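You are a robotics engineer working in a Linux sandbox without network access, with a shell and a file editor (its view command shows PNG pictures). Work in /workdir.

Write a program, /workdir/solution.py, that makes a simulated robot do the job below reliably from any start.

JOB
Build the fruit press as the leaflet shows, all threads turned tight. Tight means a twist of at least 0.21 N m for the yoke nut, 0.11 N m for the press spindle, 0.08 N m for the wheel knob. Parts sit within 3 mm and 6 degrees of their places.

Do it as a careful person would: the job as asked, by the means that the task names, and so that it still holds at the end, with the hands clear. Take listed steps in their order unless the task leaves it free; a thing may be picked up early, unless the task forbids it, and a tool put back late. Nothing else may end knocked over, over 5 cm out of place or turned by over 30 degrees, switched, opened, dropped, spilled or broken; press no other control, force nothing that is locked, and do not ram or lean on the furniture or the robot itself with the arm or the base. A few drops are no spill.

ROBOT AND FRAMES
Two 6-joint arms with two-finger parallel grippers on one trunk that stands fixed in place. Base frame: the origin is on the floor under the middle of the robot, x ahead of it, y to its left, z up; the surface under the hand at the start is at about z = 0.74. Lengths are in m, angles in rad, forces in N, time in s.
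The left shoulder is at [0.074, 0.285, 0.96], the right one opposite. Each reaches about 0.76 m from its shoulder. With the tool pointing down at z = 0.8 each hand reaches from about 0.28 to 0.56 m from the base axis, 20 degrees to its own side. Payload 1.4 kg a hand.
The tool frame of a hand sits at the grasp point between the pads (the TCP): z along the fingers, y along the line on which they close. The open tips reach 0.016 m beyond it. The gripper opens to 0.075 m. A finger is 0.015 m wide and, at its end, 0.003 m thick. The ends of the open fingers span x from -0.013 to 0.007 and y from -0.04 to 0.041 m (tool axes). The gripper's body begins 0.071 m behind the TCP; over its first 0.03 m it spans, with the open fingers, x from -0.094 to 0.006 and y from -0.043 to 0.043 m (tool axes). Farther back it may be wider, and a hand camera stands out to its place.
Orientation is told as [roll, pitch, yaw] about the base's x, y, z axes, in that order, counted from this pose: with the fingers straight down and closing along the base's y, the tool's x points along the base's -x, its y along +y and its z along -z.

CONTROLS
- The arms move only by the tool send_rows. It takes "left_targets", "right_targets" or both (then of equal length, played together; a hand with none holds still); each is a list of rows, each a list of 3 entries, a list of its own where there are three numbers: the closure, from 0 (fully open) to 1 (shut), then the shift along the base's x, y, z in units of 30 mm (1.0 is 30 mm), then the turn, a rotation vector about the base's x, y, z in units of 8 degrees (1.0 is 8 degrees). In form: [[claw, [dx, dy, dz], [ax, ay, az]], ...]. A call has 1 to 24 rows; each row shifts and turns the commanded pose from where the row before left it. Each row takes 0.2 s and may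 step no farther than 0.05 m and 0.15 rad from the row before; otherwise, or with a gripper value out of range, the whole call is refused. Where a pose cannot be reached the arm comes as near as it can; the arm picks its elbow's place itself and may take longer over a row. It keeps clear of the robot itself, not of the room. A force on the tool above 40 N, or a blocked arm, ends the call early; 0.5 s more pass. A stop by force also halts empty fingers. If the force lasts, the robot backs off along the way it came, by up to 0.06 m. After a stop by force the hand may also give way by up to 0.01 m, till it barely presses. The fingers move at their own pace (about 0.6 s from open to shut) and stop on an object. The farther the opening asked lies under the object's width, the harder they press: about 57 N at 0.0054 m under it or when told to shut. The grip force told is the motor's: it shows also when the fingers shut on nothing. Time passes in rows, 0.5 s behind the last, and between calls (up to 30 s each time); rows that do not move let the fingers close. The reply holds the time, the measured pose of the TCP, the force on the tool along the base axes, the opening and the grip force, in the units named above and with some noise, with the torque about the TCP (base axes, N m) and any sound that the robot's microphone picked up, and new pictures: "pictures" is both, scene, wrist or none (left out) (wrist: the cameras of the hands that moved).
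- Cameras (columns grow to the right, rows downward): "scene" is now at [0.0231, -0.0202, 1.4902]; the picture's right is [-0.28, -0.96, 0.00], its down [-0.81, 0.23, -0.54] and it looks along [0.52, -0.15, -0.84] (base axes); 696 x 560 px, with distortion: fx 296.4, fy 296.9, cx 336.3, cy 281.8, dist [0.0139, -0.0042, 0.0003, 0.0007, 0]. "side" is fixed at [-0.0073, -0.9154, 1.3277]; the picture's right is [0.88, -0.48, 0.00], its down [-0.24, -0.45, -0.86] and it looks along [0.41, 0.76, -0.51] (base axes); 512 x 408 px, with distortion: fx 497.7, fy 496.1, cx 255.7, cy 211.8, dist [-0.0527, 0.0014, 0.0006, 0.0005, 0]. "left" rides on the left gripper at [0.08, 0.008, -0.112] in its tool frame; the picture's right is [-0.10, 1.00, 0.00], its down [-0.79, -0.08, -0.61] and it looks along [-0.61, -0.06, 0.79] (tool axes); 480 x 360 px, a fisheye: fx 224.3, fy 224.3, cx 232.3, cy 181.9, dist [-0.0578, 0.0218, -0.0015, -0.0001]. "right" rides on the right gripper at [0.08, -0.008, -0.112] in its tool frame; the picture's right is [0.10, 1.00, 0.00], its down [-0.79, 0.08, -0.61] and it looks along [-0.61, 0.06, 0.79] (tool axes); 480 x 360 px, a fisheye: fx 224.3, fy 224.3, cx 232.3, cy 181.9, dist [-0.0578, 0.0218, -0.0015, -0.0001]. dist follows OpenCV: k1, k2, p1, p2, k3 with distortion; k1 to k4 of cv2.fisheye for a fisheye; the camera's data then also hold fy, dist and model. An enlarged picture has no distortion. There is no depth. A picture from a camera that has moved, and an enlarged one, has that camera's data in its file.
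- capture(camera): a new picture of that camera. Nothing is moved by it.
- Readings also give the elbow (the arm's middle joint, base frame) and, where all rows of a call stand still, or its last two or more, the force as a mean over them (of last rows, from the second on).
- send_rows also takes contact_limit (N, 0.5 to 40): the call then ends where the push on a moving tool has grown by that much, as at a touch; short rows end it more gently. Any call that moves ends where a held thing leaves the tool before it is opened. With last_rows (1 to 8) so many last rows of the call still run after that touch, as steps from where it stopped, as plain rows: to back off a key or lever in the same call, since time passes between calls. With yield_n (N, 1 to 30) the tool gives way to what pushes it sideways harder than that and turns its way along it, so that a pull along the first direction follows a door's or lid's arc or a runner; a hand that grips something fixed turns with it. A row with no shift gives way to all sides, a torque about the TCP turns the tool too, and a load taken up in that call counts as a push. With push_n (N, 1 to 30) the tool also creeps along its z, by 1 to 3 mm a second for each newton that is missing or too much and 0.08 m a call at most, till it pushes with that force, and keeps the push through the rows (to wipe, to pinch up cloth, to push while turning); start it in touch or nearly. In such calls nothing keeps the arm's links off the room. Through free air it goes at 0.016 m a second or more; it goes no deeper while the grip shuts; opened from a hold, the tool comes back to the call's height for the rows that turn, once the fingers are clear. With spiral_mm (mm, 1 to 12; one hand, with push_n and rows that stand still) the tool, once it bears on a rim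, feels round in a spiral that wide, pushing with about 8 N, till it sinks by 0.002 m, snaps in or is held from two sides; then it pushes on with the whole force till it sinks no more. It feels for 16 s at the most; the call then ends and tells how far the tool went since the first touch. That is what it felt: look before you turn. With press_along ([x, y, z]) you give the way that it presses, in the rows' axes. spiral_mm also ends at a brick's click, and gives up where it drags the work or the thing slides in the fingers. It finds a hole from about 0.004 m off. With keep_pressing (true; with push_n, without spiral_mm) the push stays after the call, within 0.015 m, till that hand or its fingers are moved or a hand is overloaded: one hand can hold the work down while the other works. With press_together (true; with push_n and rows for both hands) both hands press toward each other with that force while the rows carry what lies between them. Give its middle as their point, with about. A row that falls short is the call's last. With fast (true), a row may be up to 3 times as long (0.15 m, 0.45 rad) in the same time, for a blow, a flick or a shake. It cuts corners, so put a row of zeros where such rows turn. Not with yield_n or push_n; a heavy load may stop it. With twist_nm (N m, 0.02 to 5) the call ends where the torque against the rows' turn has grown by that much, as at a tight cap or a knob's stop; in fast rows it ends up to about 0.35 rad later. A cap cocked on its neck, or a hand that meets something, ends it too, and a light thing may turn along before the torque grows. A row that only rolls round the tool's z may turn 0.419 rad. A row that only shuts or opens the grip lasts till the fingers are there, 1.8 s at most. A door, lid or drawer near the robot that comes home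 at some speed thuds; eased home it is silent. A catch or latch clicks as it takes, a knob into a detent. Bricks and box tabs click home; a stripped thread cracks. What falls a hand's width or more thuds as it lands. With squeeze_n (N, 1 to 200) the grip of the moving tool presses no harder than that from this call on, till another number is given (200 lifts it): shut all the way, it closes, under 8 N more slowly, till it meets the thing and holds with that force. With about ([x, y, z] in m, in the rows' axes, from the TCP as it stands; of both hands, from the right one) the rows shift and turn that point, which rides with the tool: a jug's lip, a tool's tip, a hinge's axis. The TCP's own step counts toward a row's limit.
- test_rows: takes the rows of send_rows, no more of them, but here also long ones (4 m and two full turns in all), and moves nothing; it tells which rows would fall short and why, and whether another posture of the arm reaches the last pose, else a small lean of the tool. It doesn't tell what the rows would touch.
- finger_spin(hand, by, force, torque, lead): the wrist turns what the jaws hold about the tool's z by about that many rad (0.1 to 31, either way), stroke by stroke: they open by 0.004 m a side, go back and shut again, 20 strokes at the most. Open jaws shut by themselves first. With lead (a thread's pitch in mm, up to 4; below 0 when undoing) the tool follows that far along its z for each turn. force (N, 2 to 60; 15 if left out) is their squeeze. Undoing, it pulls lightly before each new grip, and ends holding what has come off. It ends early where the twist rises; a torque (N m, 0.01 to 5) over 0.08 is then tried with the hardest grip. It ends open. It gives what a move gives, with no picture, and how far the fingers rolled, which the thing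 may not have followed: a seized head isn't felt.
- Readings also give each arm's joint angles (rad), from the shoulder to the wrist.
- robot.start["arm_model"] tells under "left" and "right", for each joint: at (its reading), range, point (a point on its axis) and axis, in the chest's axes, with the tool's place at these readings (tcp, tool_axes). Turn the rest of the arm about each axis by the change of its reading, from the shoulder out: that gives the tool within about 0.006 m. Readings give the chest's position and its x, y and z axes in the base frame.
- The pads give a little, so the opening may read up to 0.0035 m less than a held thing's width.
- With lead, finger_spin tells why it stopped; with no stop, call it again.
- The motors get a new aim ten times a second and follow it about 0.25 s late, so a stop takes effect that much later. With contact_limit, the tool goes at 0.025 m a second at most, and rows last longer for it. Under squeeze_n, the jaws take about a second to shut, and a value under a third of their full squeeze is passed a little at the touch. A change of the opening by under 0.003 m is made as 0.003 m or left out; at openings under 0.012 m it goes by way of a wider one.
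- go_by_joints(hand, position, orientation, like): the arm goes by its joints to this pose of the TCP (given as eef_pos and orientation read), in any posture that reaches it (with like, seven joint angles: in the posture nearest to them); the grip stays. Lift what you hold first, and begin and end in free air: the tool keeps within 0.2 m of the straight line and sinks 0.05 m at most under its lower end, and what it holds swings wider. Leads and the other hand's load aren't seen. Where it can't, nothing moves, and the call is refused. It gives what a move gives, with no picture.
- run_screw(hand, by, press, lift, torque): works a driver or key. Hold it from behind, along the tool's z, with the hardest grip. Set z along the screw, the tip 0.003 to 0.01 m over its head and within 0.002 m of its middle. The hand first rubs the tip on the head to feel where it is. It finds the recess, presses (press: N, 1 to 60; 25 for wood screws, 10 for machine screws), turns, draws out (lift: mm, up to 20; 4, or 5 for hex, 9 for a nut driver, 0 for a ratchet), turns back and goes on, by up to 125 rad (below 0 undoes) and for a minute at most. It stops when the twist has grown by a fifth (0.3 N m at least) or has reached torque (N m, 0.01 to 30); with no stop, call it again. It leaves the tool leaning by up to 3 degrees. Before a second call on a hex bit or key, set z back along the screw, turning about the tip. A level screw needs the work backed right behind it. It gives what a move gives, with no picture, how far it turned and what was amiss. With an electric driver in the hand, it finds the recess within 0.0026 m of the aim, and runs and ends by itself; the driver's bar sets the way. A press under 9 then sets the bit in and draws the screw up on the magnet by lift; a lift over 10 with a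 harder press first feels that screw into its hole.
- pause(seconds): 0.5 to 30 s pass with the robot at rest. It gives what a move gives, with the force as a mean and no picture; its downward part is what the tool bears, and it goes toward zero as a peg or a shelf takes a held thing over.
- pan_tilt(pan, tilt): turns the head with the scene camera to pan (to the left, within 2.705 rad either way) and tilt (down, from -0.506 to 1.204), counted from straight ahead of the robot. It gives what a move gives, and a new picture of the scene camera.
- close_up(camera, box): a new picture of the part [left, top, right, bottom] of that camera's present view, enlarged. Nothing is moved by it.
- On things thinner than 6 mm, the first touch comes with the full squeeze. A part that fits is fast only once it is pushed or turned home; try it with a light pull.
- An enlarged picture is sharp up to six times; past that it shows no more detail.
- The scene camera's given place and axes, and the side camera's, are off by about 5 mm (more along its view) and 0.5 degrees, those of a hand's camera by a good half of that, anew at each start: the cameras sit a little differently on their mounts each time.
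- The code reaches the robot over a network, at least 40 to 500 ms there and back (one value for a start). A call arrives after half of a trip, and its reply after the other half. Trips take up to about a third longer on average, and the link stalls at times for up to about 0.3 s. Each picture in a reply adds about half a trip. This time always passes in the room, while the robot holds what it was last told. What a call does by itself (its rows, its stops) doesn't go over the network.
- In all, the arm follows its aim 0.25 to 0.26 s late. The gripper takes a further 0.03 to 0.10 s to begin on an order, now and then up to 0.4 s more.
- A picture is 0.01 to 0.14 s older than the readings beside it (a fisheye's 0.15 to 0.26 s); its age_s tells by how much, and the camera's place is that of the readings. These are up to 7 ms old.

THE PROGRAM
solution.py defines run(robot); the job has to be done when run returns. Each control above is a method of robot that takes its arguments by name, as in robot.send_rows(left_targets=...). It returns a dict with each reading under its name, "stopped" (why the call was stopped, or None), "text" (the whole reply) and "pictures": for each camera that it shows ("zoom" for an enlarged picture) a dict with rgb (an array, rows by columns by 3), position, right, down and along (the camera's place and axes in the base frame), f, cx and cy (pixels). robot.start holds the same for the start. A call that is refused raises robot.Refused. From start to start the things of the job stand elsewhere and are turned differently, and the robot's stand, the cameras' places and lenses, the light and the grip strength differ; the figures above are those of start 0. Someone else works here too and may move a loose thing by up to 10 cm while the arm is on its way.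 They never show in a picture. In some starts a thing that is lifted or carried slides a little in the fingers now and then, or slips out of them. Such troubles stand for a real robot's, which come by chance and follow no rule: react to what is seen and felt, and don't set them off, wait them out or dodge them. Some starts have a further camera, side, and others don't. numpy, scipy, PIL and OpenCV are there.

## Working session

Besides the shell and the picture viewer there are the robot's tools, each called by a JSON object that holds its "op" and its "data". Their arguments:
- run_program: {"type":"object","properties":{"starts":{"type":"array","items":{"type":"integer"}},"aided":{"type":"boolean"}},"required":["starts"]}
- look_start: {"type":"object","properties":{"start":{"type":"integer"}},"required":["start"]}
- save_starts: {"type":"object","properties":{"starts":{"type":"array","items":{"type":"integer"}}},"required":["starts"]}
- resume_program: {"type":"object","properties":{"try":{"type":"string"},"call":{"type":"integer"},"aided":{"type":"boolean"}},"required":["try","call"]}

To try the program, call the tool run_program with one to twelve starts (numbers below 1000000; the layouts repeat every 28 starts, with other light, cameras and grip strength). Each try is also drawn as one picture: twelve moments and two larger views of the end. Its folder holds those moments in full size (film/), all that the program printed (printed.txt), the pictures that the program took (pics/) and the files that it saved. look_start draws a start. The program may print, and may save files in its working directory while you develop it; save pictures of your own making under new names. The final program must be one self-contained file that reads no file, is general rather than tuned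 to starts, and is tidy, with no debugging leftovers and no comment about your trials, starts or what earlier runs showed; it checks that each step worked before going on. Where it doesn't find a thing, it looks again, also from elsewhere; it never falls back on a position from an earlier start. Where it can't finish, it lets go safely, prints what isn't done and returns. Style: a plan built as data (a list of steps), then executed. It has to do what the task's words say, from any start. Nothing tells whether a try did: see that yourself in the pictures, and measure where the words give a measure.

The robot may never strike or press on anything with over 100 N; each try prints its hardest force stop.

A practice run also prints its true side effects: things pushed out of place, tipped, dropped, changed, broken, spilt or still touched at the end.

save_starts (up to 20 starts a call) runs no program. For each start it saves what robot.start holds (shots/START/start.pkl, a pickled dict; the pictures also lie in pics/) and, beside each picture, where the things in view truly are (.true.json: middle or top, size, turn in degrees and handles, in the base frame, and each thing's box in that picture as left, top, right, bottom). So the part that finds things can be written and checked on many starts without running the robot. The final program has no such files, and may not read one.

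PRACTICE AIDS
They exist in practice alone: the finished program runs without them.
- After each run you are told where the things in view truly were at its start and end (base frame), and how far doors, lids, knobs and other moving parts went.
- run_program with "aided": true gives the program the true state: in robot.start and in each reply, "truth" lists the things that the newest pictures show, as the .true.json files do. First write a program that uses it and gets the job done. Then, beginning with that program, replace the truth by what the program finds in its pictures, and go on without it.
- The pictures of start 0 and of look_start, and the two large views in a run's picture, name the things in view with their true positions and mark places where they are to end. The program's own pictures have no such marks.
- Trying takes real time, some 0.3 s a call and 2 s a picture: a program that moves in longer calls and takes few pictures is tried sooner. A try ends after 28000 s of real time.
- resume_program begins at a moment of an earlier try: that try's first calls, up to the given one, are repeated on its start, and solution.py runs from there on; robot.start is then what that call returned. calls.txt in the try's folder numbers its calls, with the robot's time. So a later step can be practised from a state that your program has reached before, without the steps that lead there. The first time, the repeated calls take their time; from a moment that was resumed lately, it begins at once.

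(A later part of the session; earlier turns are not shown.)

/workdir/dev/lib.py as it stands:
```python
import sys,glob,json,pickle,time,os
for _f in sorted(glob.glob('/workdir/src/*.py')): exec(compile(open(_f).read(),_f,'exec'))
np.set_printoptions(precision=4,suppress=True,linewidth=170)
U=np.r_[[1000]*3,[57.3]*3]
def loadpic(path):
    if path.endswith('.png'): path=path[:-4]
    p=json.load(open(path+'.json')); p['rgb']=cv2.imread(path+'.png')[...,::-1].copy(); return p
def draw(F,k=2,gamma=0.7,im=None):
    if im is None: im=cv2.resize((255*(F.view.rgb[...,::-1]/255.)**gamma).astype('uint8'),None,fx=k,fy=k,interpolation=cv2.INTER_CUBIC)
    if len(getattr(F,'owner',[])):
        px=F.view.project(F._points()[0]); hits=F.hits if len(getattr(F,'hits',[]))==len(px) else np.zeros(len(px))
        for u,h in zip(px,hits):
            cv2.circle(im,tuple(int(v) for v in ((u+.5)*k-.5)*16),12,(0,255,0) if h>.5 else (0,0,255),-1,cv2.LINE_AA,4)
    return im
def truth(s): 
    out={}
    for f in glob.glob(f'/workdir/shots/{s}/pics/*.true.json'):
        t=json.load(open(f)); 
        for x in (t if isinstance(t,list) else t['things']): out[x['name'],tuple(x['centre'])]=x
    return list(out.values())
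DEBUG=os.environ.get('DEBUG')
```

```bash
cd /workdir; cat src/f_world.py; cat src/g_head.py
```

```text
# ---------------------------------------------------------------- what is where

def doubt(shift_mm, turn_deg):
    return np.r_[np.broadcast_to(shift_mm, 3) * MM, np.broadcast_to(turn_deg, 3) * DEG]


LEAST_DOUBT = doubt(0.25, 0.15)
ON_TABLE, FALLEN = doubt((2.5, 2.5, 0), (0, 0, 2)), doubt(4, 5)
ROBOT = Item(Shape([prism(rectangle(200, 840), 880, 920, place=at(60), show='')]
                   + [prism(45, 920, 1000, place=at(60, side), show='') for side in (-300, 300)]), np.eye(4))
MAST = Shape([prism(100, 920, 1450)])


@dataclass(eq=False)
class Thing:
    name: str
    kind: Kind
    support: 'Thing' = None     # what it rests on; None for the table
    local: np.ndarray = None    # its pose there; None while it is held or not found
    slack: np.ndarray = None    # how freely it lies there
    doubt: np.ndarray = None    # how far its pose may be off
    sighting: Item = None       # how it fitted the last picture
    tight: bool = False
    bound: 'Place' = None       # where it was last taken to
    trace: np.ndarray = None    # the point near which it last got lost
    astray: bool = False        # whether no hand has set it down since

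    @property
    def shown(self):
        return self.sighting is not None and self.sighting.fits

    @property
    def absent(self):
        item = self.sighting
        return item is not None and item.seen >= 12 and (item.match < 0.35 or item.weakest < 0.22)

    @property
    def pose(self):
        return self.support.pose @ self.local if self.support else self.local

    @property
    def stack(self):
        """From what lies on the table up to the thing itself."""
        return (self.support.stack if self.support else []) + [self]

    @property
    def located(self):
        return all(thing.local is not None for thing in self.stack)

    @property
    def middle(self):
        return apply(self.pose, self.kind.shape.centre)

    def put(self, T, support, slack):
        self.support, self.local = support, inv(support.pose) @ T if support else T
        self.slack = self.doubt = slack

    def lose(self, trace):
        self.support, self.local, self.trace, self.astray = None, None, trace, True

    def forget_turn(self):
        self.doubt = np.r_[self.doubt[:5], 45 * DEG * bool(self.kind.looks)]

    def loosen(self, share):
        self.doubt = np.maximum(self.doubt, share * self.slack)

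    def freedom(self):
        doubts = self.doubt.copy()
        upright = tilt_of(self.pose) < 20 * DEG
        if upright and (not self.kind.looks or doubts[5] > 20 * DEG):
            doubts[5] = 0
        return Freedom(self.pose if upright else pose(self.middle), np.diag(doubts)[:, doubts > 0])


@dataclass
class Guess:
    """Where a thing may be, and how well that agrees with the pictures that show the place."""
    pose: np.ndarray
    rest: np.ndarray
    doubts: np.ndarray
    views: list
    match: float
    score: float


def spread_about(shape, T, doubts):
    return Freedom(pose(apply(T, shape.centre)), np.diag(doubts)[:, doubts > 0])


class Terrain:
    """The height of whatever stands on and around the table, as seen from straight above."""
    CORNER, CELLS, UNIT = np.array([-0.2, -0.95]), (1200, 1800), 0.25 * MM

    def __init__(self, floor, placed):
        self.heights, self.widened = floor.copy(), {}
        for shape, T in placed:
            for solid in shape.solids:
                corners = (apply(T, solid.skin)[:, :2] - self.CORNER) / MM
                low = np.maximum(corners.min(0).astype(int) - 1, 0)
                high = np.minimum(corners.max(0).astype(int) + 3, self.CELLS)
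                x, y = np.meshgrid(*(self.CORNER[k] + np.arange(low[k], high[k]) * MM for k in (0, 1)), indexing='ij')
                patch = self.heights[low[0]:high[0], low[1]:high[1]]
                patch[:] = np.maximum(patch, (solid.heights(T, x, y) - TABLE_Z) / self.UNIT)

    def above(self, points, margin):
        """How far the points lie above the highest thing within the margin (mm) around them."""
        cell = 1 if margin <= 8 else 3 if margin <= 20 else 6
        if margin not in self.widened:
            coarse = cv2.dilate(self.heights, np.ones((cell, cell)))[::cell, ::cell]
            across = 2 * int(round(margin / cell)) + 1
            self.widened[margin] = cv2.dilate(coarse, cv2.getStructuringElement(cv2.MORPH_ELLIPSE, (across, across)))
        heights = self.widened[margin]
        index = np.clip((points[..., :2] - self.CORNER) / (cell * MM) + 0.5, 0, np.array(heights.shape) - 1).astype(int)
        return points[..., 2] - TABLE_Z - heights[index[..., 0], index[..., 1]] * self.UNIT

    def clear(self, points, margin, below=None):
        return self.above(points, margin).min() > (margin if below is None else below) * MM


class World:
    """The things of the job, and the room around them."""

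    def __init__(self):
        self.base, self.rack, self.holder = Thing('press base', BASE), Thing('rack', RACK), Thing('holder', HOLDER)
        self.staves = [Thing(f'stave {k + 1}', STAVE, self.rack, slot, doubt((0.5, 2, 0), (0.5, 1, 1)), np.zeros(6))
                       for k, slot in enumerate(RACK_SLOTS)]
        self.spindle = Thing('spindle', SPINDLE, self.holder, at(z=HOLDER_FLOOR),
                             doubt((0.7, 0.7, 0.4), 2), doubt((0.3, 0.3, 0), (1, 1, 45)))
        self.sieve, self.hoop, self.block = Thing('sieve', SIEVE), Thing('hoop', HOOP), Thing('press block', BLOCK)
        self.cap, self.yoke, self.wheel = Thing('thrust cap', CAP), Thing('yoke', YOKE), Thing('hand wheel', WHEEL)
        self.nuts, self.knob = [Thing('first nut', NUT), Thing('second nut', NUT)], Thing('knob', KNOB)
        self.things = [self.base, self.rack, self.sieve, self.hoop, self.block, self.yoke, self.holder, self.wheel,
                       self.cap, *self.nuts, self.knob, self.spindle, *self.staves]
        self.floor = np.zeros(Terrain.CELLS, np.int16)
        self.table = self.spare = None

    def located(self, but=()):
        return [thing for thing in self.things if thing.located and not set(thing.stack) & set(but)]

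    def missing(self):
        return [thing for thing in self.things if thing.local is None]

    def homes(self, thing):
        """The places that are made to keep a thing of this kind."""
        if thing.kind is STAVE:
            return [Place(self.rack, slot, ((16 * MM, MM),)) for slot in RACK_SLOTS]
        return [Place(self.holder, at(z=HOLDER_FLOOR), ((26 * MM, 0.6 * MM),))] if thing.kind is SPINDLE else []

    def seats(self, thing):
        """The places into which a thing may have dropped."""
        return [place for place in self.homes(thing) + [thing.bound] if place and place.support and place.support.located]

    def terrain(self, but=(), more=(), walls=True):
        return Terrain(self.floor * walls, [(thing.kind.shape, thing.pose) for thing in self.located(but)] + list(more))

    def buried(self, thing):
        """Whether a thing is lost, or has fallen and lies under another."""
        return not thing.located or thing.astray and not self.terrain([thing]).clear(
            apply(thing.pose, thing.kind.shape.skin), 0, -12)

    def read_room(self, view):
        """Finds the table; what stands behind its last visible part counts as a wall."""
        cell = 5
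        x, y = np.meshgrid(*(Terrain.CORNER[k] + np.arange(2, Terrain.CELLS[k], cell) * MM for k in (0, 1)),
                           indexing='ij')
        points, eye = np.c_[x.ravel(), y.ravel(), np.full(x.size, TABLE_Z + MM)], view.pose[:3, 3]
        pixels, palette = view.project(points), view.palette
        shows = ((palette.mask(['table']) > 0.25) & (palette.light > -0.9)).astype(np.uint8)
        columns, rows = np.clip(pixels, 0, view.size - 1).round().astype(int).T
        bare = cv2.morphologyEx(shows, cv2.MORPH_OPEN, np.ones((3, 3)))[rows, columns] & view.inside(pixels)
        bare &= ~hidden(points, eye, [ROBOT]) & (points[:, 0] > 0.1)
        covered = hidden(points, eye, [Item(thing.kind.shape, thing.pose) for thing in self.located()])
        covered = cv2.dilate(covered.reshape(x.shape).astype(np.uint8), np.ones((5, 5)))
        labels = cv2.connectedComponents(cv2.morphologyEx(bare.reshape(x.shape) | covered, cv2.MORPH_OPEN,
                                                          np.ones((5, 5))), connectivity=4)[1].ravel()
        table = labels == np.bincount(labels[labels > 0]).argmax()
        away = norm(points[:, :2] - eye[:2], axis=1)
        sector = np.degrees(np.arctan2(points[:, 1] - eye[1], points[:, 0] - eye[0])).round().astype(int) % 360
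        farthest = np.zeros(360)
        np.maximum.at(farthest, sector[table], away[table])
        beyond = (away > farthest[sector] + 0.005) & (farthest[sector] > 0)
        walls = np.kron(beyond.reshape(x.shape), np.ones((cell, cell))) * 0.6 / Terrain.UNIT
        self.floor = Terrain(walls.astype(np.int16), [(ROBOT.shape, ROBOT.pose), (MAST, ROBOT.pose)]).heights
        self.table = points[table] - UP * MM
        if self.located():
            planes = ConvexHull(np.vstack([apply(thing.pose, thing.kind.shape.skin[::5])[:, :2]
                                           for thing in self.located()])).equations
            table &= (points[:, :2] @ planes[:, :2].T + planes[:, 2]).max(1) < 0.05
            self.spare = cv2.distanceTransform(table.reshape(x.shape).astype(np.uint8), cv2.DIST_L2, 5) * cell * MM

    def room_around(self, points):
        """How much safe table there is around the points."""
        index = np.clip((points[..., :2] - Terrain.CORNER) / (5 * MM), 0, np.array(self.spare.shape) - 1).astype(int)
        return self.spare[index[..., 0], index[..., 1]]

    def in_view(self, view, but=()):
        def shows(thing):
            toward = thing.middle - view.pose[:3, 3]
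            return (toward @ view.pose[:3, 2] > -thing.kind.shape.radius
                    and view.inside(view.project(apply(thing.pose, thing.kind.shape.skin[::7]))).any())
        return [thing for thing in self.located(but) if shows(thing)]

    def screens(self, view, but=()):
        return [*(Item(thing.kind.shape, thing.pose) for thing in self.in_view(view, but)), *view.screens, ROBOT]

    def fit(self, view, camera, wanted=()):
        """Fits the camera and the things in view to a picture, and takes over what fitted well.

        The wanted things are searched for one by one if need be. Gives the fit, or None where nothing fitted."""
        things, screens = self.in_view(view), [*view.screens, ROBOT]
        for thing in self.things:
            thing.sighting = None
        if not things:
            return None
        free = {below: below.freedom() for thing in things for below in thing.stack}
        items = {thing: Item(thing.kind.shape, thing.pose, tuple(free[below] for below in thing.stack))
                 for thing in things}

        def fit_of(some, after=None):
            others = [Item(thing.kind.shape, thing.pose) for thing in things if thing not in some]
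            return Fit(view, [items[thing] for thing in some], camera, screens + others, after)

        def fitting():
            return [thing for thing in things if items[thing].fits]
        rigid = Fit(view, [Item(thing.kind.shape, thing.pose) for thing in things], camera, screens).search()
        fit = fit_of(things).start_from(rigid).refine((6, 3.5, 2))
        fit = fit_of(fitting()).start_from(fit).refine((3, 2)) if fitting() else None
        for thing in wanted:
            if thing in things and items[thing].seen >= 12 and thing not in fitting():
                alone = fit_of([thing], fit).search()
                fit = alone if thing in fitting() else fit
        moves = {}
        for thing, item in items.items():
            thing.sighting = item
        for thing in {below for thing in fitting() for below in thing.stack}:
            moves[thing] = inv(thing.pose) @ fit.moved(free[thing]) @ thing.pose
        for thing, move in moves.items():
            left = np.sqrt(free[thing].spread ** 2 @ np.diag(fit.covariance)[fit.columns[free[thing]]])
            thing.local = thing.local @ move
            thing.doubt = np.where(left > 0, np.maximum(left, np.minimum(LEAST_DOUBT, thing.doubt)), thing.doubt)
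        return fit

    def group(self, thing):
        """The shape and the colours of a thing with all that rests on it."""
        def relative(other):
            return np.eye(4) if other is thing else relative(other.support) @ other.local
        members = [other for other in self.things if thing in other.stack
                   and all(link.local is not None for link in other.stack[len(thing.stack):])]
        if len(members) == 1:
            return thing.kind.shape, thing.kind.colours, thing.kind.looks
        return (Shape([solid.moved(relative(other)) for other in members for solid in other.kind.shape.solids]),
                {colour for other in members for colour in other.kind.colours}, 1)

    def best_turn(self, view, shape, T, turns, screens, doubts):
        """Fits a shape at T with each of the turns about its z; gives the best item, with its fitted pose."""
        items = []
        for turn in turns:
            start = T @ at(R=rz(turn))
            item = Item(shape, start, (spread_about(shape, T, doubts),))
            item.pose = Fit(view, [item], None, screens).refine((6, 4, 2.5)).pose_of(item)
            items.append(item)
        return max(items, key=lambda item: item.match)

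    def find_turn(self, thing, view):
        """Tries a thing at all its turns in a picture that shows it from near by."""
        turns = np.arange(thing.kind.twins) * 2 * np.pi / thing.kind.twins / thing.kind.looks
        doubts = np.r_[thing.doubt[:5], 5 * DEG]
        item = self.best_turn(view, thing.kind.shape, thing.pose, turns, self.screens(view, [thing]), doubts)
        if item.fits:
            thing.put(item.pose, thing.support, doubts)

    def find_side(self, thing, view):
        """Tries a thing both ways up in a picture that shows it from near by."""
        shape, screens, items = thing.kind.shape, self.screens(view, [thing]), []
        for T in (thing.pose, thing.pose @ pose(UP * shape.height, rx(np.pi))):
            items.append(Item(shape, T, (spread_about(shape, T, np.maximum(thing.slack, ON_TABLE)),)))
            items[-1].pose = Fit(view, items[-1:], None, screens).search().pose_of(items[-1])
        same, other = (item.seen * (item.match - 0.3) for item in items)
        if items[1].fits and other > 1.1 * same:
            thing.put(items[1].pose, None, thing.slack)
            thing.sighting = items[1]

    def unexplained(self, view, colours):
        """A mask without the known things of these colours."""
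        mask = np.ones(view.size[::-1], np.uint8)
        for thing in self.in_view(view):
            for solid in thing.kind.shape.solids if thing.kind.colours[0] in colours else ():
                pixels = view.project(apply(thing.pose, solid.skin))
                if solid.hole is None and view.inside(pixels).any():
                    cv2.fillConvexPoly(mask, cv2.convexHull(pixels.astype(np.int32)), 0)
        return mask

    def guesses(self, thing, view, mask, terrain):
        """Likely poses of a thing in a picture: each with how it rests there, and how far it may be off."""
        shape, _, looks = self.group(thing)
        places, level = ground_grid(0.008), doubt((3, 3, 0), (0, 0, 4))
        for T in candidates(view, mask, shape, np.eye(4), looks, places[terrain.above(places, 6) > -MM]):
            yield T, np.eye(4), level
        if thing.trace is not None:
            for seat in self.seats(thing):
                yield seat.entry, np.eye(4), level
            places = places[norm(places[:, :2] - thing.trace[:2], axis=1) < 0.25]
            places = np.unique(np.vstack([places] + [places - np.outer(terrain.above(places, margin), UP)
                                                     for margin in (0, 8)]), axis=0)
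            for R in (np.eye(3), *thing.kind.rests, *thing.kind.leans):
                for T in candidates(view, mask, shape, shape.lying(R), looks if abs(R[2, 2]) > 0.99 else 1, places, 6):
                    yield T, shape.lying(R), FALLEN

    def find(self, thing, views):
        """Looks for a thing in pictures of the same scene; true where it is found. One that fell has to show in two."""
        shape, colours, looks = self.group(thing)
        masks = {view: view.palette.mask(colours) * self.unexplained(view, colours) for view in views}
        screens, terrain = {view: self.screens(view) for view in views}, self.terrain(walls=False)

        def rated(T, rest, doubts, items):
            whole = {view: Fit(view, [Item(shape, T)]).count() for view in items}
            items = {view: item for view, item in items.items() if item.seen > max(20, 0.4 * whole[view])}
            skin = apply(T, shape.skin)
            if not items or np.mean(terrain.above(skin, 0) > -2 * MM - doubts[2]) < 0.85 or terrain.clear(skin, 3, 8):
                return None
            share = np.mean([colour_share(view, masks[view], shape, T, rest, screens[view]) for view in items])
            match = np.mean([item.match for item in items.values()]) + 0.06 * min(len(items) - 1, 2)
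            strayed = 0 if thing.trace is None else max(0, norm(T[:2, 3] - thing.trace[:2]) - 0.15)
            score = match + 0.4 * share - 0.5 * strayed - 0.06 * bool(doubts[2])
            return Guess(T, rest, doubts, list(items), match, score) if share > 0.3 else None

        def in_all(guess):
            order = guess.views + [view for view in views if view not in guess.views]
            free, fit = spread_about(shape, guess.pose, guess.doubts), None
            for view in order:
                item = Item(shape, guess.pose, (free,))
                fit = Fit(view, [item], freedom(view.pose, 0.7, 0.1), screens[view], fit).search(2, 2000)
            items = {view: Item(shape, fit.pose_of(item)) for view in order}
            for view in order:
                Fit(view, [items[view]], freedom(view.pose, 0.7, 0.1), screens[view]).refine((3, 2.5))
            return rated(fit.pose_of(item), guess.rest, guess.doubts, items)

        guesses = []
        for view in views[-2:]:
            for T, rest, doubts in self.guesses(thing, view, masks[view], terrain):
                item = self.best_turn(view, shape, T, [0], screens[view], doubts)
                guesses.append(rated(item.pose, rest, doubts, {view: item}))
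        guesses = sorted(filter(None, guesses), key=lambda guess: -guess.score)
        if len(views) > 1:
            guesses = sorted(filter(None, map(in_all, guesses[:16])), key=lambda guess: -guess.score)
        if DEBUG: [print(thing.name,(apply(g.pose,shape.centre)*1e3).round(),round(np.degrees(tilt_of(g.pose))),len(g.views),round(g.match,2),round(g.score,2)) for g in guesses[:4]]
        best = next((guess for guess in guesses if guess.doubts is not FALLEN or len(guess.views) > 1), None)
        if not best or best.score < guesses[0].score - 0.1:
            return False
        view = best.views[0]
        if thing.kind.twins > 1:
            turns = np.arange(thing.kind.twins) * 2 * np.pi / thing.kind.twins / max(looks, 1)
            item = self.best_turn(view, shape, best.pose, turns, screens[view], best.doubts)
            best.pose, best.match = item.pose, max(item.match, best.match)
        if best.match >= LEAST_MATCH[thing.kind]:
            self.set_at(thing, best.pose, FALLEN if best.doubts is FALLEN else ON_TABLE)
        return thing.located

    def set_at(self, thing, T, slack):
        """Takes it that a thing lies at about T: in a place that is made for it or on the bare table, if that is near."""
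        for seat in self.seats(thing):
            if norm(T[:3, 3] - seat.entry[:3, 3]) < 5 * MM and tilt_of(T) < 6 * DEG:
                turn = yaw_of(inv(seat.entry) @ T)
                turn -= 0 if seat.thread else wrap(turn, 2 * np.pi / thing.kind.folds)
                thing.put(seat.entry @ at(R=rz(turn)), seat.support, seat.slack)
                return
        shape = thing.kind.shape
        turns = [R @ fold[:3, :3] for R in (np.eye(3), *thing.kind.rests) for fold in around(thing.kind.looks or 72, at())]
        R = max(turns, key=lambda R: R[2] @ T[2, :3])
        level = shifted(shape.lying(rz(yaw_of(T[:3, :3] @ R.T)) @ R), np.r_[apply(T, shape.centre)[:2], TABLE_Z])
        if slack is FALLEN and norm(apply(level, shape.skin) - apply(T, shape.skin), axis=1).max() < 5 * MM:
            T, slack = level, ON_TABLE
        thing.put(T, None, slack)
        thing.loosen(3 * (slack is ON_TABLE))

    def find_missing(self, views):
        in_vain = set()
        for thing in self.missing():
            if thing.kind not in in_vain and not self.find(thing, views):
                in_vain.add(thing.kind)


# ---------------------------------------------------------------- the head camera

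class Head:
    """Surveys the table. The arms have to be out of the way."""
    TILE = np.array([232, 187])      # px of the whole picture that one enlarged picture covers

    def __init__(self, robot, world):
        self.robot, self.world = robot, world
        self.error, self.doubt = np.eye(4), doubt(5, 0.5)

    def _view(self, picture):
        view = View(picture)
        view.pose = view.pose @ self.error
        return view

    def whole(self):
        return self._view(self.robot.capture(camera='scene')['pictures']['scene'])

    def enlarged(self, whole, points):
        """An enlarged picture that holds all these points."""
        pixels = whole.project(points)
        low, high = np.maximum(pixels.min(0) - 8, 0), np.minimum(pixels.max(0) + 8, whole.size)
        counts = np.ceil((high - low) / (self.TILE - 4)).astype(int)
        first = np.clip((low + high - counts * (self.TILE - 4)) / 2, 0, None)
        corners = [np.minimum(first + np.array(index) * (self.TILE - 4), whole.size - self.TILE)
                   for index in np.ndindex(*counts)]
        return self._view(stitched([self.robot.close_up(camera='scene', box=np.r_[corner, corner + self.TILE].tolist())
                                    ['pictures']['zoom'] for corner in corners]))

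    def align(self, view, wanted=()):
        """Fits the camera and the known things to a picture."""
        camera = Freedom(view.pose, np.diag(self.doubt))
        fit = self.world.fit(view, camera, wanted)
        if fit:
            aligned = fit.moved(camera) @ view.pose
            self.error, view.pose, self.doubt = self.error @ inv(view.pose) @ aligned, aligned, doubt(4, 0.4)

    def table_view(self, whole):
        table = self.world.table
        near = np.min([norm(table[:, :2] - SHOULDER[hand][:2], axis=1) for hand in HANDS], 0) < 0.76
        return self.enlarged(whole, table[near & (np.abs(table[:, 1]) < 0.7)])

    def survey(self):
        """Finds the table and the things on it."""
        whole = self.whole()
        self.world.read_room(whole)
        view = self.table_view(whole)
        self.world.find_missing([view])
        self.align(view)
        whole.pose = view.pose
        self.world.read_room(whole)

    def check(self, suspects):
        """Looks at the table anew. Gives the picture, and the things that it does not show where they were."""
        world, view = self.world, self.table_view(self.whole())
        loose = [thing for thing in world.located() if thing.support in (None, world.rack)]
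        for thing in loose:
            thing.loosen(1)
        self.align(view, [*loose, *suspects])
        gone = [thing for thing in loose if thing.absent] + [thing for thing in suspects if not thing.shown]
        return view, {next(link for link in thing.stack if link in gone) for thing in gone}
```

```bash
cd /workdir; cat dev/sm.py | head -40; python3 dev/sm.py runs/032_start0 2>&1 | head -60 | cut -c1-200; grep -n "AT " runs/032_start0/log.txt | head -40 | cut -c1-160
```

```text
import sys,re
# compact summary of a run's log: one line per carry
for d in sys.argv[1:]:
    print('==',d); cur=None; out=[]
    for l in open(d+'/log.txt'):
        m=re.match(r'\[(\d+)\] (.*)',l)
        if not m:
            if re.match(r'\w+[.\w]*: ',l): out.append('  !'+l.strip()[:150])
            continue
        n,t=int(m[1]),m[2]
        if t.startswith('CARRY'): cur=dict(n=n,looks=0,moves=0,put=None); out.append(f"{n} "+re.sub(r' (tilt|gaps|cost)','',t[6:].split(' to ')[0])+(' >table' if 'to table' in t else ' >home' if ('to rack' in t or 'to holder' in t) else ''))
        elif t.startswith('STATE put') and cur: cur['put']=n; cur['looks0']=cur['looks']; out[-1]+=f' put@{t.split()[4]}'
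        elif t.startswith('STATE carry'): out[-1]+=f' @{t.split()[4]}'
        elif t.startswith('STATE screw') and out: out[-1]+=f' screw@{t.split()[4]}'
        elif t.startswith(' LOOK') and cur: cur['looks']+=1
        elif t.startswith('PLACED'): out[-1]+=f" calls {(cur['put'] or n)-cur['n']}+{n-(cur['put'] or n)} looks {cur['looks']} "+t[t.index('('):]
        elif t.startswith(('PULL','MISSING','FOUND','TEXT','missing','NOTE','SCREW')) and t!='missing []' and t.strip()!='TEXT None stops so far: 1': out.append(f'  {n} {t[:130]}')
    print('\n'.join(out))
== runs/032_start0
10 thrust cap right 0/0 10/10 1.1 >table @6 put@22 calls 12+9 looks 7 (-0.3 2.7 0.0 0.0 0.0 0.0)
31 knob right 10/10 10/10 1.5 >table @30 put@38 calls 7+9 looks 4 (0.9 0.6 0.0 0.0 0.0 0.0)
  47 PULL (-116.1 -30.4 0.0)
  66 TEXT stopped in row 2 (right hand): the arm was blocked; the commanded pose is now the measured one stopped in row 2 (right hand):
  71 PULL (-75.6 -26.2 0.0)
  84 PULL (-76.2 -24.5 0.0)
  103 TEXT stopped in row 2 (right hand): the arm was blocked; the commanded pose is now the measured one stopped in row 2 (right hand):
  108 PULL (-27.7 -11.6 0.0)
  126 TEXT stopped in row 2 (right hand): the arm was blocked; the commanded pose is now the measured one stopped in row 2 (right hand):
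131 sieve right 0/0 10/10 2.1 @130 put@138 calls 7+12 looks 5 (0.9 0.8 -0.4 0.1 0.2 0.0)
150 press block right 0/0 10/10 1.7 @149 put@158 calls 8+11 looks 5 (-0.5 -1.9 -0.2 -0.5 0.0 0.0)
169 thrust cap right 0/0 10/10 1.2 @168 put@176 calls 7+11 looks 5 (0.3 -0.6 0.2 -0.7 0.8 0.0)
187 yoke right 0/0 10/10 1.7 @186 put@195
  196 TEXT stopped in row 4 (right hand): the held thing left the tool; the commanded pose is now the measured one stopped in row 4 (rig
  197 NOTE mishap the right arm stopped in row 4 (right hand): the held thing left the tool; the commanded pose is now the measured one
  200 MISSING None ['yoke']
  209 FOUND yoke (436 -393 752) tilt 0 None
  209 NOTE still missing []
209 yoke right 10/10 10/10 2.1 @202
  214 NOTE mishap the yoke is not where it was
  214 MISSING yoke []
  223 FOUND yoke (429 -479 752) tilt 0 None
  223 NOTE still missing []
223 yoke right 10/10 10/10 1.9 @216 put@228 calls 5+10 looks 4 (0.3 -0.2 -0.8 0.4 0.0 0.2)
238 first nut right 0/0 10/10 1.5 @237 put@244
  255 NOTE caught True screw@255
  284 TEXT stopped in row 7 (right hand): the torque grew by the amount asked; the commanded pose is now the measured one stopped in row
  286 TEXT stopped in row 5 (right hand): the torque grew by the amount asked; the commanded pose is now the measured one stopped in row
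  287 SCREWED first nut True calls 6+47 looks 5 (-0.2 0.2 1.7 -1.1 0.6 -32.7)
291 second nut left 0/0 10/10 7.7 >table @290 put@304 calls 13+9 looks 7 (1.6 0.4 0.0 0.0 0.0 0.0)
313 second nut right 10/10 10/10 3.2 @312 put@323
  334 NOTE caught True screw@334
  360 TEXT stopped in row 11 (right hand): the torque grew by the amount asked; the commanded pose is now the measured one stopped in ro
  362 TEXT stopped in row 5 (right hand): the torque grew by the amount asked; the commanded pose is now the measured one stopped in row
  363 SCREWED second nut True calls 10+44 looks 6 (-0.2 0.6 2.0 -1.1 0.1 1.5)
367 spindle right 10/10 10/10 4.5 @366 calls 4+0 looks 3 (-284.3 -201.8 -105.1 -0.3 -0.1 -72.3)
371 spindle right 10/10 10/10 4.5 @368 put@379 screw@388
  411 TEXT stopped in row 15 (right hand): the torque grew by the amount asked; the commanded pose is now the measured one stopped in ro
  416 TEXT stopped in row 4 (right hand): the torque grew by the amount asked; the commanded pose is now the measured one stopped in row
  417 SCREWED spindle True calls 8+42 looks 5 (-0.1 0.9 0.8 0.3 -0.3 3.1)
421 hand wheel left 40/40 10/10 7.8 @420 put@428 calls 7+15 looks 6 (0.1 -0.0 0.2 0.9 -1.2 -0.2)
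443 knob right 0/1 10/10 5.4 @442
  451 TEXT None the right forearm leant on something, up to 8 N
  452 TEXT None the right forearm leant on something, up to 12 N
  454 TEXT None the right forearm leant on something, up to 17 N
  455 TEXT None the right forearm leant on something, up to 20 N
  456 TEXT stopped in row 6 (right hand): the arm was blocked (forearm on something outside); the commanded pose is now the measured one
  457 TEXT None the right forearm leant on something, up to 8 N | hardest press of base, trunk or arm so far: 45 N
  457 NOTE mishap the right arm stopped in row 6 (right hand): the arm was blocked (forearm on something outside); the commanded pose is
457 knob right 0/0 10/10 6.7 @457
  458 TEXT None hardest press of base, trunk or arm so far: 45 N
  459 TEXT None hardest press of base, trunk or arm so far: 45 N
  462 TEXT None the right forearm leant on something, up to 6 N | hardest press of base, trunk or arm so far: 45 N
  463 TEXT None the right forearm leant on something, up to 12 N | hardest press of base, trunk or arm so far: 45 N
  465 TEXT None the right forearm leant on something, up to 16 N | hardest press of base, trunk or arm so far: 45 N
  466 TEXT None the right forearm leant on something, up to 18 N | hardest press of base, trunk or arm so far: 45 N
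  467 TEXT stopped in row 6 (right hand): the arm was blocked (forearm on something outside); the commanded pose is now the measured one
  468 TEXT None hardest press of base, trunk or arm so far: 45 N
  468 NOTE mishap the right arm stopped in row 6 (right hand): the arm was blocked (forearm on something outside); the commanded pose is
```

View /workdir/runs/032_start0/film.png

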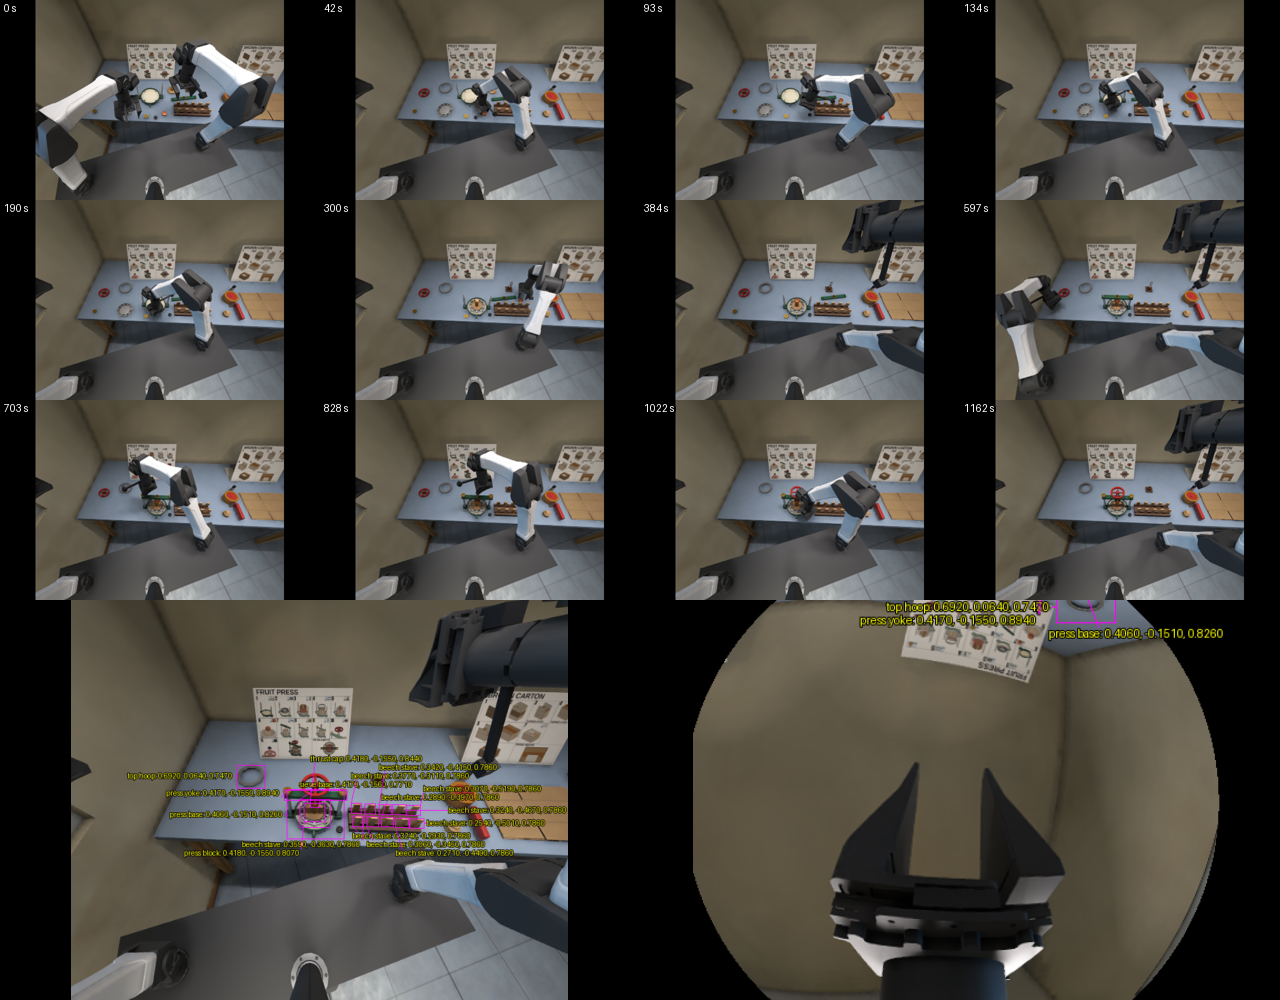

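```bash
cd /workdir; ls runs/032_start0 runs/032_start0/film; awk -F'[][]' '$2>=440 && $2<=470' runs/032_start0/log.txt | cut -c1-230 | head -70; cat dev/wrap.py
```

```text
runs/032_start0:
calls.txt
film
film.png
finds
log.txt
looks
ov
pics
printed.txt
solution.py

runs/032_start0/film:
00_0s.png
01_42s.png
02_93s.png
03_134s.png
04_190s.png
05_300s.png
06_384s.png
07_597s.png
08_703s.png
09_828s.png
10_1022s.png
11_1162s.png
[440]  l rows1 z214 lag (0.0 0.6 0.1) (-0.4 -0.1 0.2) F (4 -6 1) M (0.07 0.04 0.04) w7.8
[441]  l rows1 z214 lag (-0.2 0.6 -0.4) (-0.5 0.1 0.3) F (1 -0 0) M (0.02 0.00 -0.04) w29.8
[442]  l rows6 z244 lag (1.3 0.1 2.5) (-0.5 -0.0 0.4) F (-3 4 -2) M (-0.03 -0.02 0.02) w29.8
[443]  LOOK l corr (-0.4 0.6 -1.2) (0.2 0.2 0.1) wheel:925/55/53(0.1 -0.3 0.4) base:203/64/46(0.0 -0.0 0.0) spindle:106/41/37(0.2 -0.1 0.1) rack:395/89/83 0.5s
[443] PLACED hand wheel (0.1 -0.0 0.2 0.9 -1.2 -0.2)
[443] STEP screw the knob tight
[443] CARRY knob right tilt 0/1 gaps 10/10 cost 5.4 to spindle (0 0 96)
[443] STATE carry 26b7a9c125bb call 442 t 949.1
[444]  l rows1 z244 lag (1.5 0.0 1.9) (-0.5 0.2 0.4) F (-5 5 -2) M (-0.03 -0.04 -0.01) w29.8
[445]  l rows13 z547 lag (-0.7 3.6 5.7) (-0.3 -1.2 1.1) F (1 -2 -0) M (0.01 -0.03 0.02) w29.8
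[446]  r rows2 z562 lag (3.8 2.3 -3.5) (-0.9 0.7 0.9) F (-1 -0 -3) M (-0.03 -0.02 0.04) w41.6
[448]  r rows27 z118 lag (-1.7 2.8 -4.8) (-1.2 0.9 1.8) F (0 -0 1) M (0.01 -0.01 0.01) w46.7
[449]  LOOK r corr (-0.8 -0.4 -1.3) (0.2 0.2 -0.0) base:566/68/64 sieve:294/60/58 yoke:194/81/68 nut:150/73/61 0.3s
[450]  LOOK r corr (0.2 0.0 -0.4) (-0.0 -0.0 0.0) knob:167/79/72(-0.6 0.6 0.0) base:719/71/68 sieve:205/68/63 rack:134/87/84 0.2s
[451] TEXT None the right forearm leant on something, up to 8 N
[451]  r rows11 z65 lag (7.5 4.1 6.5) (0.9 -1.9 0.4) F (-1 -0 3) M (-0.01 0.00 -0.05) w46.7
[452] TEXT None the right forearm leant on something, up to 12 N
[452]  r rows11 z65 lag (6.8 3.3 6.2) (0.6 -1.7 0.2) F (-1 -1 4) M (0.04 -0.03 -0.02) w46.7
[453]  LOOK r corr (1.3 1.1 0.8) (-0.0 -0.3 0.0) knob:167/68/61(0.1 0.1 0.0) base:398/63/56 sieve:395/72/66 5:219/67/59 0.2s
[454] TEXT None the right forearm leant on something, up to 17 N
[454]  r rows11 z65 lag (8.2 4.2 6.4) (0.8 -1.8 0.0) F (-3 -0 4) M (0.06 -0.03 0.00) w46.7
[455] TEXT None the right forearm leant on something, up to 20 N
[455]  r rows11 z64 lag (9.9 4.3 5.0) (1.1 -2.5 0.1) F (-2 -2 5) M (0.02 -0.08 0.06) w46.7
[456] TEXT stopped in row 6 (right hand): the arm was blocked (forearm on something outside); the commanded pose is now the measured one the right forearm leant on something, up to 46 N | hardest press of base, trunk or arm so far
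[457] TEXT None the right forearm leant on something, up to 8 N | hardest press of base, trunk or arm so far: 45 N
[457] NOTE mishap the right arm stopped in row 6 (right hand): the arm was blocked (forearm on something outside); the commanded pose is now the measured one
[457] STATE recover d8dd9a008c11 call 457 t 982.3
[457] CARRY knob right tilt 0/0 gaps 10/10 cost 6.7 to spindle (0 0 96)
[457] STATE carry d8dd9a008c11 call 457 t 982.3
[458] TEXT None hardest press of base, trunk or arm so far: 45 N
[458]  r rows13 z267 lag (0.7 -3.8 5.2) (-0.1 0.4 -0.6) F (-0 1 -2) M (0.01 -0.04 0.03) w46.7
[459] TEXT None hardest press of base, trunk or arm so far: 45 N
[459]  r rows9 z119 lag (-0.9 -1.8 1.2) (-0.2 1.2 -0.5) F (-0 -1 1) M (0.00 0.03 0.00) w46.7
[460]  LOOK r corr (-1.4 -0.5 0.0) (0.1 0.3 0.1) base:560/70/67 sieve:368/58/56 yoke:201/80/67 nut:151/78/69 0.3s
[461]  LOOK r corr (0.2 0.0 -0.6) (-0.1 -0.1 -0.0) knob:83/78/67(-0.1 -0.1 0.0) base:724/71/67 sieve:300/72/71 rack:131/85/81 0.2s
[462] TEXT None the right forearm leant on something, up to 6 N | hardest press of base, trunk or arm so far: 45 N
[462]  r rows11 z66 lag (5.9 1.5 7.3) (0.5 -1.2 -0.3) F (-1 -1 2) M (0.05 0.02 -0.02) w46.7
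[463] TEXT None the right forearm leant on something, up to 12 N | hardest press of base, trunk or arm so far: 45 N
[463]  r rows11 z65 lag (6.4 2.9 6.0) (1.0 -1.5 -0.2) F (-1 -0 3) M (0.03 -0.03 -0.03) w46.7
[464]  LOOK r corr (1.3 0.5 0.6) (-0.1 -0.3 -0.0) knob:167/68/62(-0.1 -0.0 0.0) sieve:423/72/63 base:396/66/58 5:219/68/63 0.2s
[465] TEXT None the right forearm leant on something, up to 16 N | hardest press of base, trunk or arm so far: 45 N
[465]  r rows11 z65 lag (8.0 3.3 6.2) (0.8 -1.9 -0.1) F (-0 0 5) M (0.06 -0.04 -0.02) w46.7
[466] TEXT None the right forearm leant on something, up to 18 N | hardest press of base, trunk or arm so far: 45 N
[466]  r rows11 z65 lag (7.9 3.4 6.1) (0.7 -1.8 0.1) F (-3 -1 5) M (0.01 -0.03 -0.03) w46.7
[467] TEXT stopped in row 6 (right hand): the arm was blocked (forearm on something outside); the commanded pose is now the measured one the right forearm leant on something, up to 40 N | hardest press of base, trunk or arm so far
[468] TEXT None hardest press of base, trunk or arm so far: 45 N
[468] NOTE mishap the right arm stopped in row 6 (right hand): the arm was blocked (forearm on something outside); the commanded pose is now the measured one
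[468] STATE recover a0260fe39b9c call 468 t 1007.3
[468] CARRY knob right tilt 0/1 gaps 10/10 cost 7.3 to spindle (0 0 96)
[468] STATE carry a0260fe39b9c call 468 t 1007.3
[469] TEXT None hardest press of base, trunk or arm so far: 45 N
[469]  r rows12 z260 lag (-0.2 -1.6 2.4) (0.2 0.4 -0.4) F (-1 -0 -2) M (0.04 -0.01 0.05) w46.7
[470] TEXT None hardest press of base, trunk or arm so far: 45 N
[470]  r rows9 z117 lag (-1.9 -0.8 -1.1) (-0.1 1.0 -0.5) F (0 0 1) M (0.00 0.00 -0.02) w46.7
import lib
from lib import *
import gzip,hashlib,traceback
KINDS={k.name:k for k in vars(lib).values() if isinstance(k,Kind)}
G=dict(n=0,job=None,fits=[],last=None,pic=0)
def log(*a):
    with open('log.txt','a') as f: print(f"[{G['n']}]",*a,file=f)
def crash():
    t=traceback.format_exc(); log(t); print(f"[{G['n']}]",t.strip().split('\n')[-1][:100])
class Proxy:
    def __init__(s,r): s._r=r; s.start=r.start; s.Refused=r.Refused
    def __getattr__(s,name):
        f=getattr(s._r,name)
        def g(**k):
            r=f(**k); G['n']+=1
            if 'left_eef_pos' not in r:
                os.makedirs('looks',exist_ok=True); p=dict(next(iter(r['pictures'].values()))); p['rgb']=cv2.imencode('.png',p['rgb'])[1]; pickle.dump(p,open(f"looks/{G['n']:04d}.pic",'wb')); return r
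            G['last']=r; G['nm']=G['n']
            extra=[l for l in r.get('text','').split('\n') if not l.startswith(('left_','right_','time','chest','head')) and 'joints allow' not in l and 'stops so far' not in l and 'icture' not in l and l.strip()]
            if extra or r.get('stopped'): log('TEXT',r.get('stopped'),' | '.join(extra)[:400])
            return r
        return g
def key(r): return hashlib.md5(repr([r['time'],list(r['left_eef_pos']),list(r['right_eef_pos'])]).encode()).hexdigest()[:12]
def save(tag,extra=None,path=None):
    job=G['job']
    for a in job.arms: a.lens.rgb=a.lens.gx=a.lens.gy=None
    class P(pickle.Pickler):
        def persistent_id(s,o): return 'robot' if isinstance(o,Proxy) else 'FALLEN' if o is FALLEN else 'ON_TABLE' if o is ON_TABLE else o.name if isinstance(o,Kind) and o.name in KINDS else None
    os.makedirs('/workdir/states',exist_ok=True); k=key(G['last'])
    if not path and G.get('n0')==G['n']: return
    with gzip.open(path or f'/workdir/states/{k}.pkl','wb',1) as f: P(f).dump((job,G['nm'],extra))
    if not path: log('STATE',tag,k,'call',G['nm'],'t',G['last']['time'])
def load(k,robot=None):
    class P(pickle.Unpickler):
        def persistent_load(s,i): return robot if i=='robot' else FALLEN if i=='FALLEN' else ON_TABLE if i=='ON_TABLE' else KINDS[i]
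    with gzip.open(k if '/' in k else f'/workdir/states/{k}.pkl','rb') as f: return P(f).load()
def hook(cls,name,before=None,after=None):
    f=getattr(cls,name)
    def g(s,*a,**k):
        if before: before(s,*a,**k)
        r=f(s,*a,**k)
        if after: after(s,r,*a,**k)
        return r
    setattr(cls,name,g)
def fmt(x,d=1): return '('+' '.join(f'{v:.{d}f}' for v in x)+')'
def ms(i): return f'{i.seen}/{i.match*100:.0f}/{i.weakest*100:.0f}'
def sent(a,r,rows,**k):
    T=a.calibration.pose_at(a.target); P=a.pose
    log(f' {a.hand[0]} rows{len(rows)} z{(P[2,3]-TABLE_Z)*1e3:.0f} lag',fmt((apply(P,PAD)-apply(T,PAD))*1e3),fmt(np.degrees(rlog(P[:3,:3]@T[:3,:3].T))),'F',fmt(a.force,0),'M',fmt(a.moment,2),f'w{a.opening*1e3:.1f}')
def refined(f,r,*a,**k):
    if f not in G['fits']: G['fits'].append(f)
def before_look(j,arm,*a,**k):
    if isinstance(arm.robot,Proxy): os.makedirs('looks',exist_ok=True); save('',(arm,a,k),f"looks/{G['n']+1:04d}.pkl")
    G['fits']=[]; G['was']=(arm.pose,arm.hold,{t:t.pose for t in j.world.located()}); G['t0']=time.process_time()
def after_look(j,view,arm,wanted=(),points=None,half=0):
    P,H,was=G['was']; ts=[t for t in j.world.things if t.sighting and t.sighting.seen>=12 and t.located]; ts=sorted(ts,key=lambda t:(t not in wanted,-t.sighting.seen))[:4]
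    s=' '.join(f"{t.name.split()[-1]}:{ms(t.sighting)}"+(fmt((t.middle-apply(was[t],t.kind.shape.centre))*1e3) if t in wanted else '') for t in ts)
    mine=[f for f in G['fits'] if f.camera is None]
    h=f" held {ms(mine[-1].items[0])} d"+fmt(twist_of(pose(-PAD)@arm.hold@inv(H)@pose(PAD))*U) if arm.held and mine else ''
    log(' LOOK',arm.hand[0],'corr',fmt((arm.pose[:3,3]-P[:3,3])*1e3),fmt(np.degrees(rlog(arm.pose[:3,:3]@P[:3,:3].T))),s+h,f"{time.process_time()-G['t0']:.1f}s")
    items=[Item(t.kind.shape,t.pose) for t in j.world.in_view(view)]+([Item(arm.held.kind.shape,arm.pose@arm.hold)] if arm.held else [])
    if items:
        F=Fit(view,items,None,arm.screens()); F._sample()
        if len(F.owner):
            px,nn,_=F._linearise(); wh,st=view.edges_across(px,nn,2.5); F.hits=(np.minimum(2*st,1)*np.exp(-.5*(wh/.9)**2)).max(1)
        os.makedirs('ov',exist_ok=True); cv2.imwrite(f"ov/{G['n']:04d}.jpg",draw(F,1.5),[1,88])
hook(Arm,'_send',after=sent); hook(Fit,'refine',after=refined); hook(Job,'look',before_look,after_look)
def bcarry(j,thing,m): log('CARRY',thing.name,m.take.arm.hand,f'tilt {np.degrees(tilt_of(m.take.pose)):.0f}/{np.degrees(tilt_of(m.give.pose)):.0f} gaps {m.take.gap*1e3:.0f}/{m.give.gap*1e3:.0f} cost {m.cost:.1f} to',m.place.support.name if m.place.support else 'table',fmt(m.place.local[:3,3]*1e3,0)); save('carry')
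def acarry(j,r,thing,m):
    if thing.located: log('PLACED',thing.name,fmt(twist_of(inv(m.place.pose@m.fold)@thing.pose)*U))
hook(Job,'carry',bcarry,acarry)
hook(Job,'put',lambda j,t,m:save('put',(t,m)))
hook(Job,'screw',lambda j,*a:save('screw',a),lambda j,r,t,*a:log('SCREWED',t.name,t.tight))
hook(Job,'pull',lambda j,g,s:(log('PULL',fmt(s*1e3)),save('pull')))
hook(Job,'rake',lambda j,t,g,s:(log('NOTE slide',t.name,g.arm.hand,f'{np.degrees(tilt_of(g.pose)):.0f}',fmt(t.middle*1e3,0),fmt(s*1e3)),save('slide')),lambda j,r,t,g,s:log('NOTE slid',fmt(t.middle*1e3,0)))
hook(Arm,'find_fingers',after=lambda a,r:log('fingers',a.hand,a.mount_known,fmt(a.mount[:3,3]*1e3)))
hook(Job,'find_again',lambda j,s=None:log('MISSING',s and s.name,[t.name for t in j.world.missing()]),lambda j,r,s=None:log('NOTE still missing',[t.name for t in j.world.missing()]))
hook(World,'set_at',after=lambda w,r,t,T,s:log('FOUND' if w.spare is not None else 'found',t.name,fmt(t.middle*1e3,0),f'tilt {np.degrees(tilt_of(t.pose)):.0f}',t.support and t.support.name))
hook(Job,'caught',lambda j,a,T:log('tug'),lambda j,r,a,T:log('NOTE caught',r))
hook(World,'find_side',lambda w,t,v:G.update(side=t.pose),lambda w,r,t,v:log('NOTE side',t.name,'FLIPPED' if t.pose is not G['side'] else 'same',[ms(f.items[0]) for f in G['fits'][-2:]]))
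hook(Job,'do',lambda j,s:log('STEP',s.text))
hook(Job,'recover',lambda j,m:(log('NOTE mishap',m),save('recover',str(m))))
def begin(robot):
    robot=Proxy(robot); G['last']=robot.start
    if robot.start['time']==0:
        job=G['job']=Job(robot); job.prepare(); log('missing',[t.name for t in job.world.things if not t.located]); save('prepared'); return job,None
    k=key(robot.start)
    if not os.path.exists(f'/workdir/states/{k}.pkl'):
        c=[(abs(float(l.split()[-1])-robot.start['time']),-int(f.split('/')[-2][:3]),l.split()[3]) for f in glob.glob(f'/workdir/runs/*_start{START()}/log.txt') for l in open(f) if '] STATE' in l]
        k=min(c)[2]; log('nearest state',min(c))
    job,G['n'],extra=load(k,robot); G['job']=job; G['n0']=G['nm']=G['n']
    for a in job.arms:
        m=a.motors; a.take(robot.start); log('resumed',fmt(np.degrees(a.motors-m),2))
    return job,extra

def START(): return int(os.getcwd().split('start')[-1].split('_')[0])
class Replay:
    def __init__(s,d,n): s.d,s.n=d,n
    def pic(s):
        p=pickle.load(open(f'{s.d}/looks/{s.n:04d}.pic','rb')); p['rgb']=cv2.imdecode(p['rgb'],1); s.n+=1; return p
    def capture(s,camera): return {'pictures':{camera:s.pic()}}
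    def close_up(s,**k): return {'pictures':{'zoom':s.pic()}}
def replay(d,n):
    job,_,(arm,a,k)=load(f'{d}/looks/{n:04d}.pkl',Replay(d,n)); G['job']=job; G['n']=n; return job,arm,a,k
```

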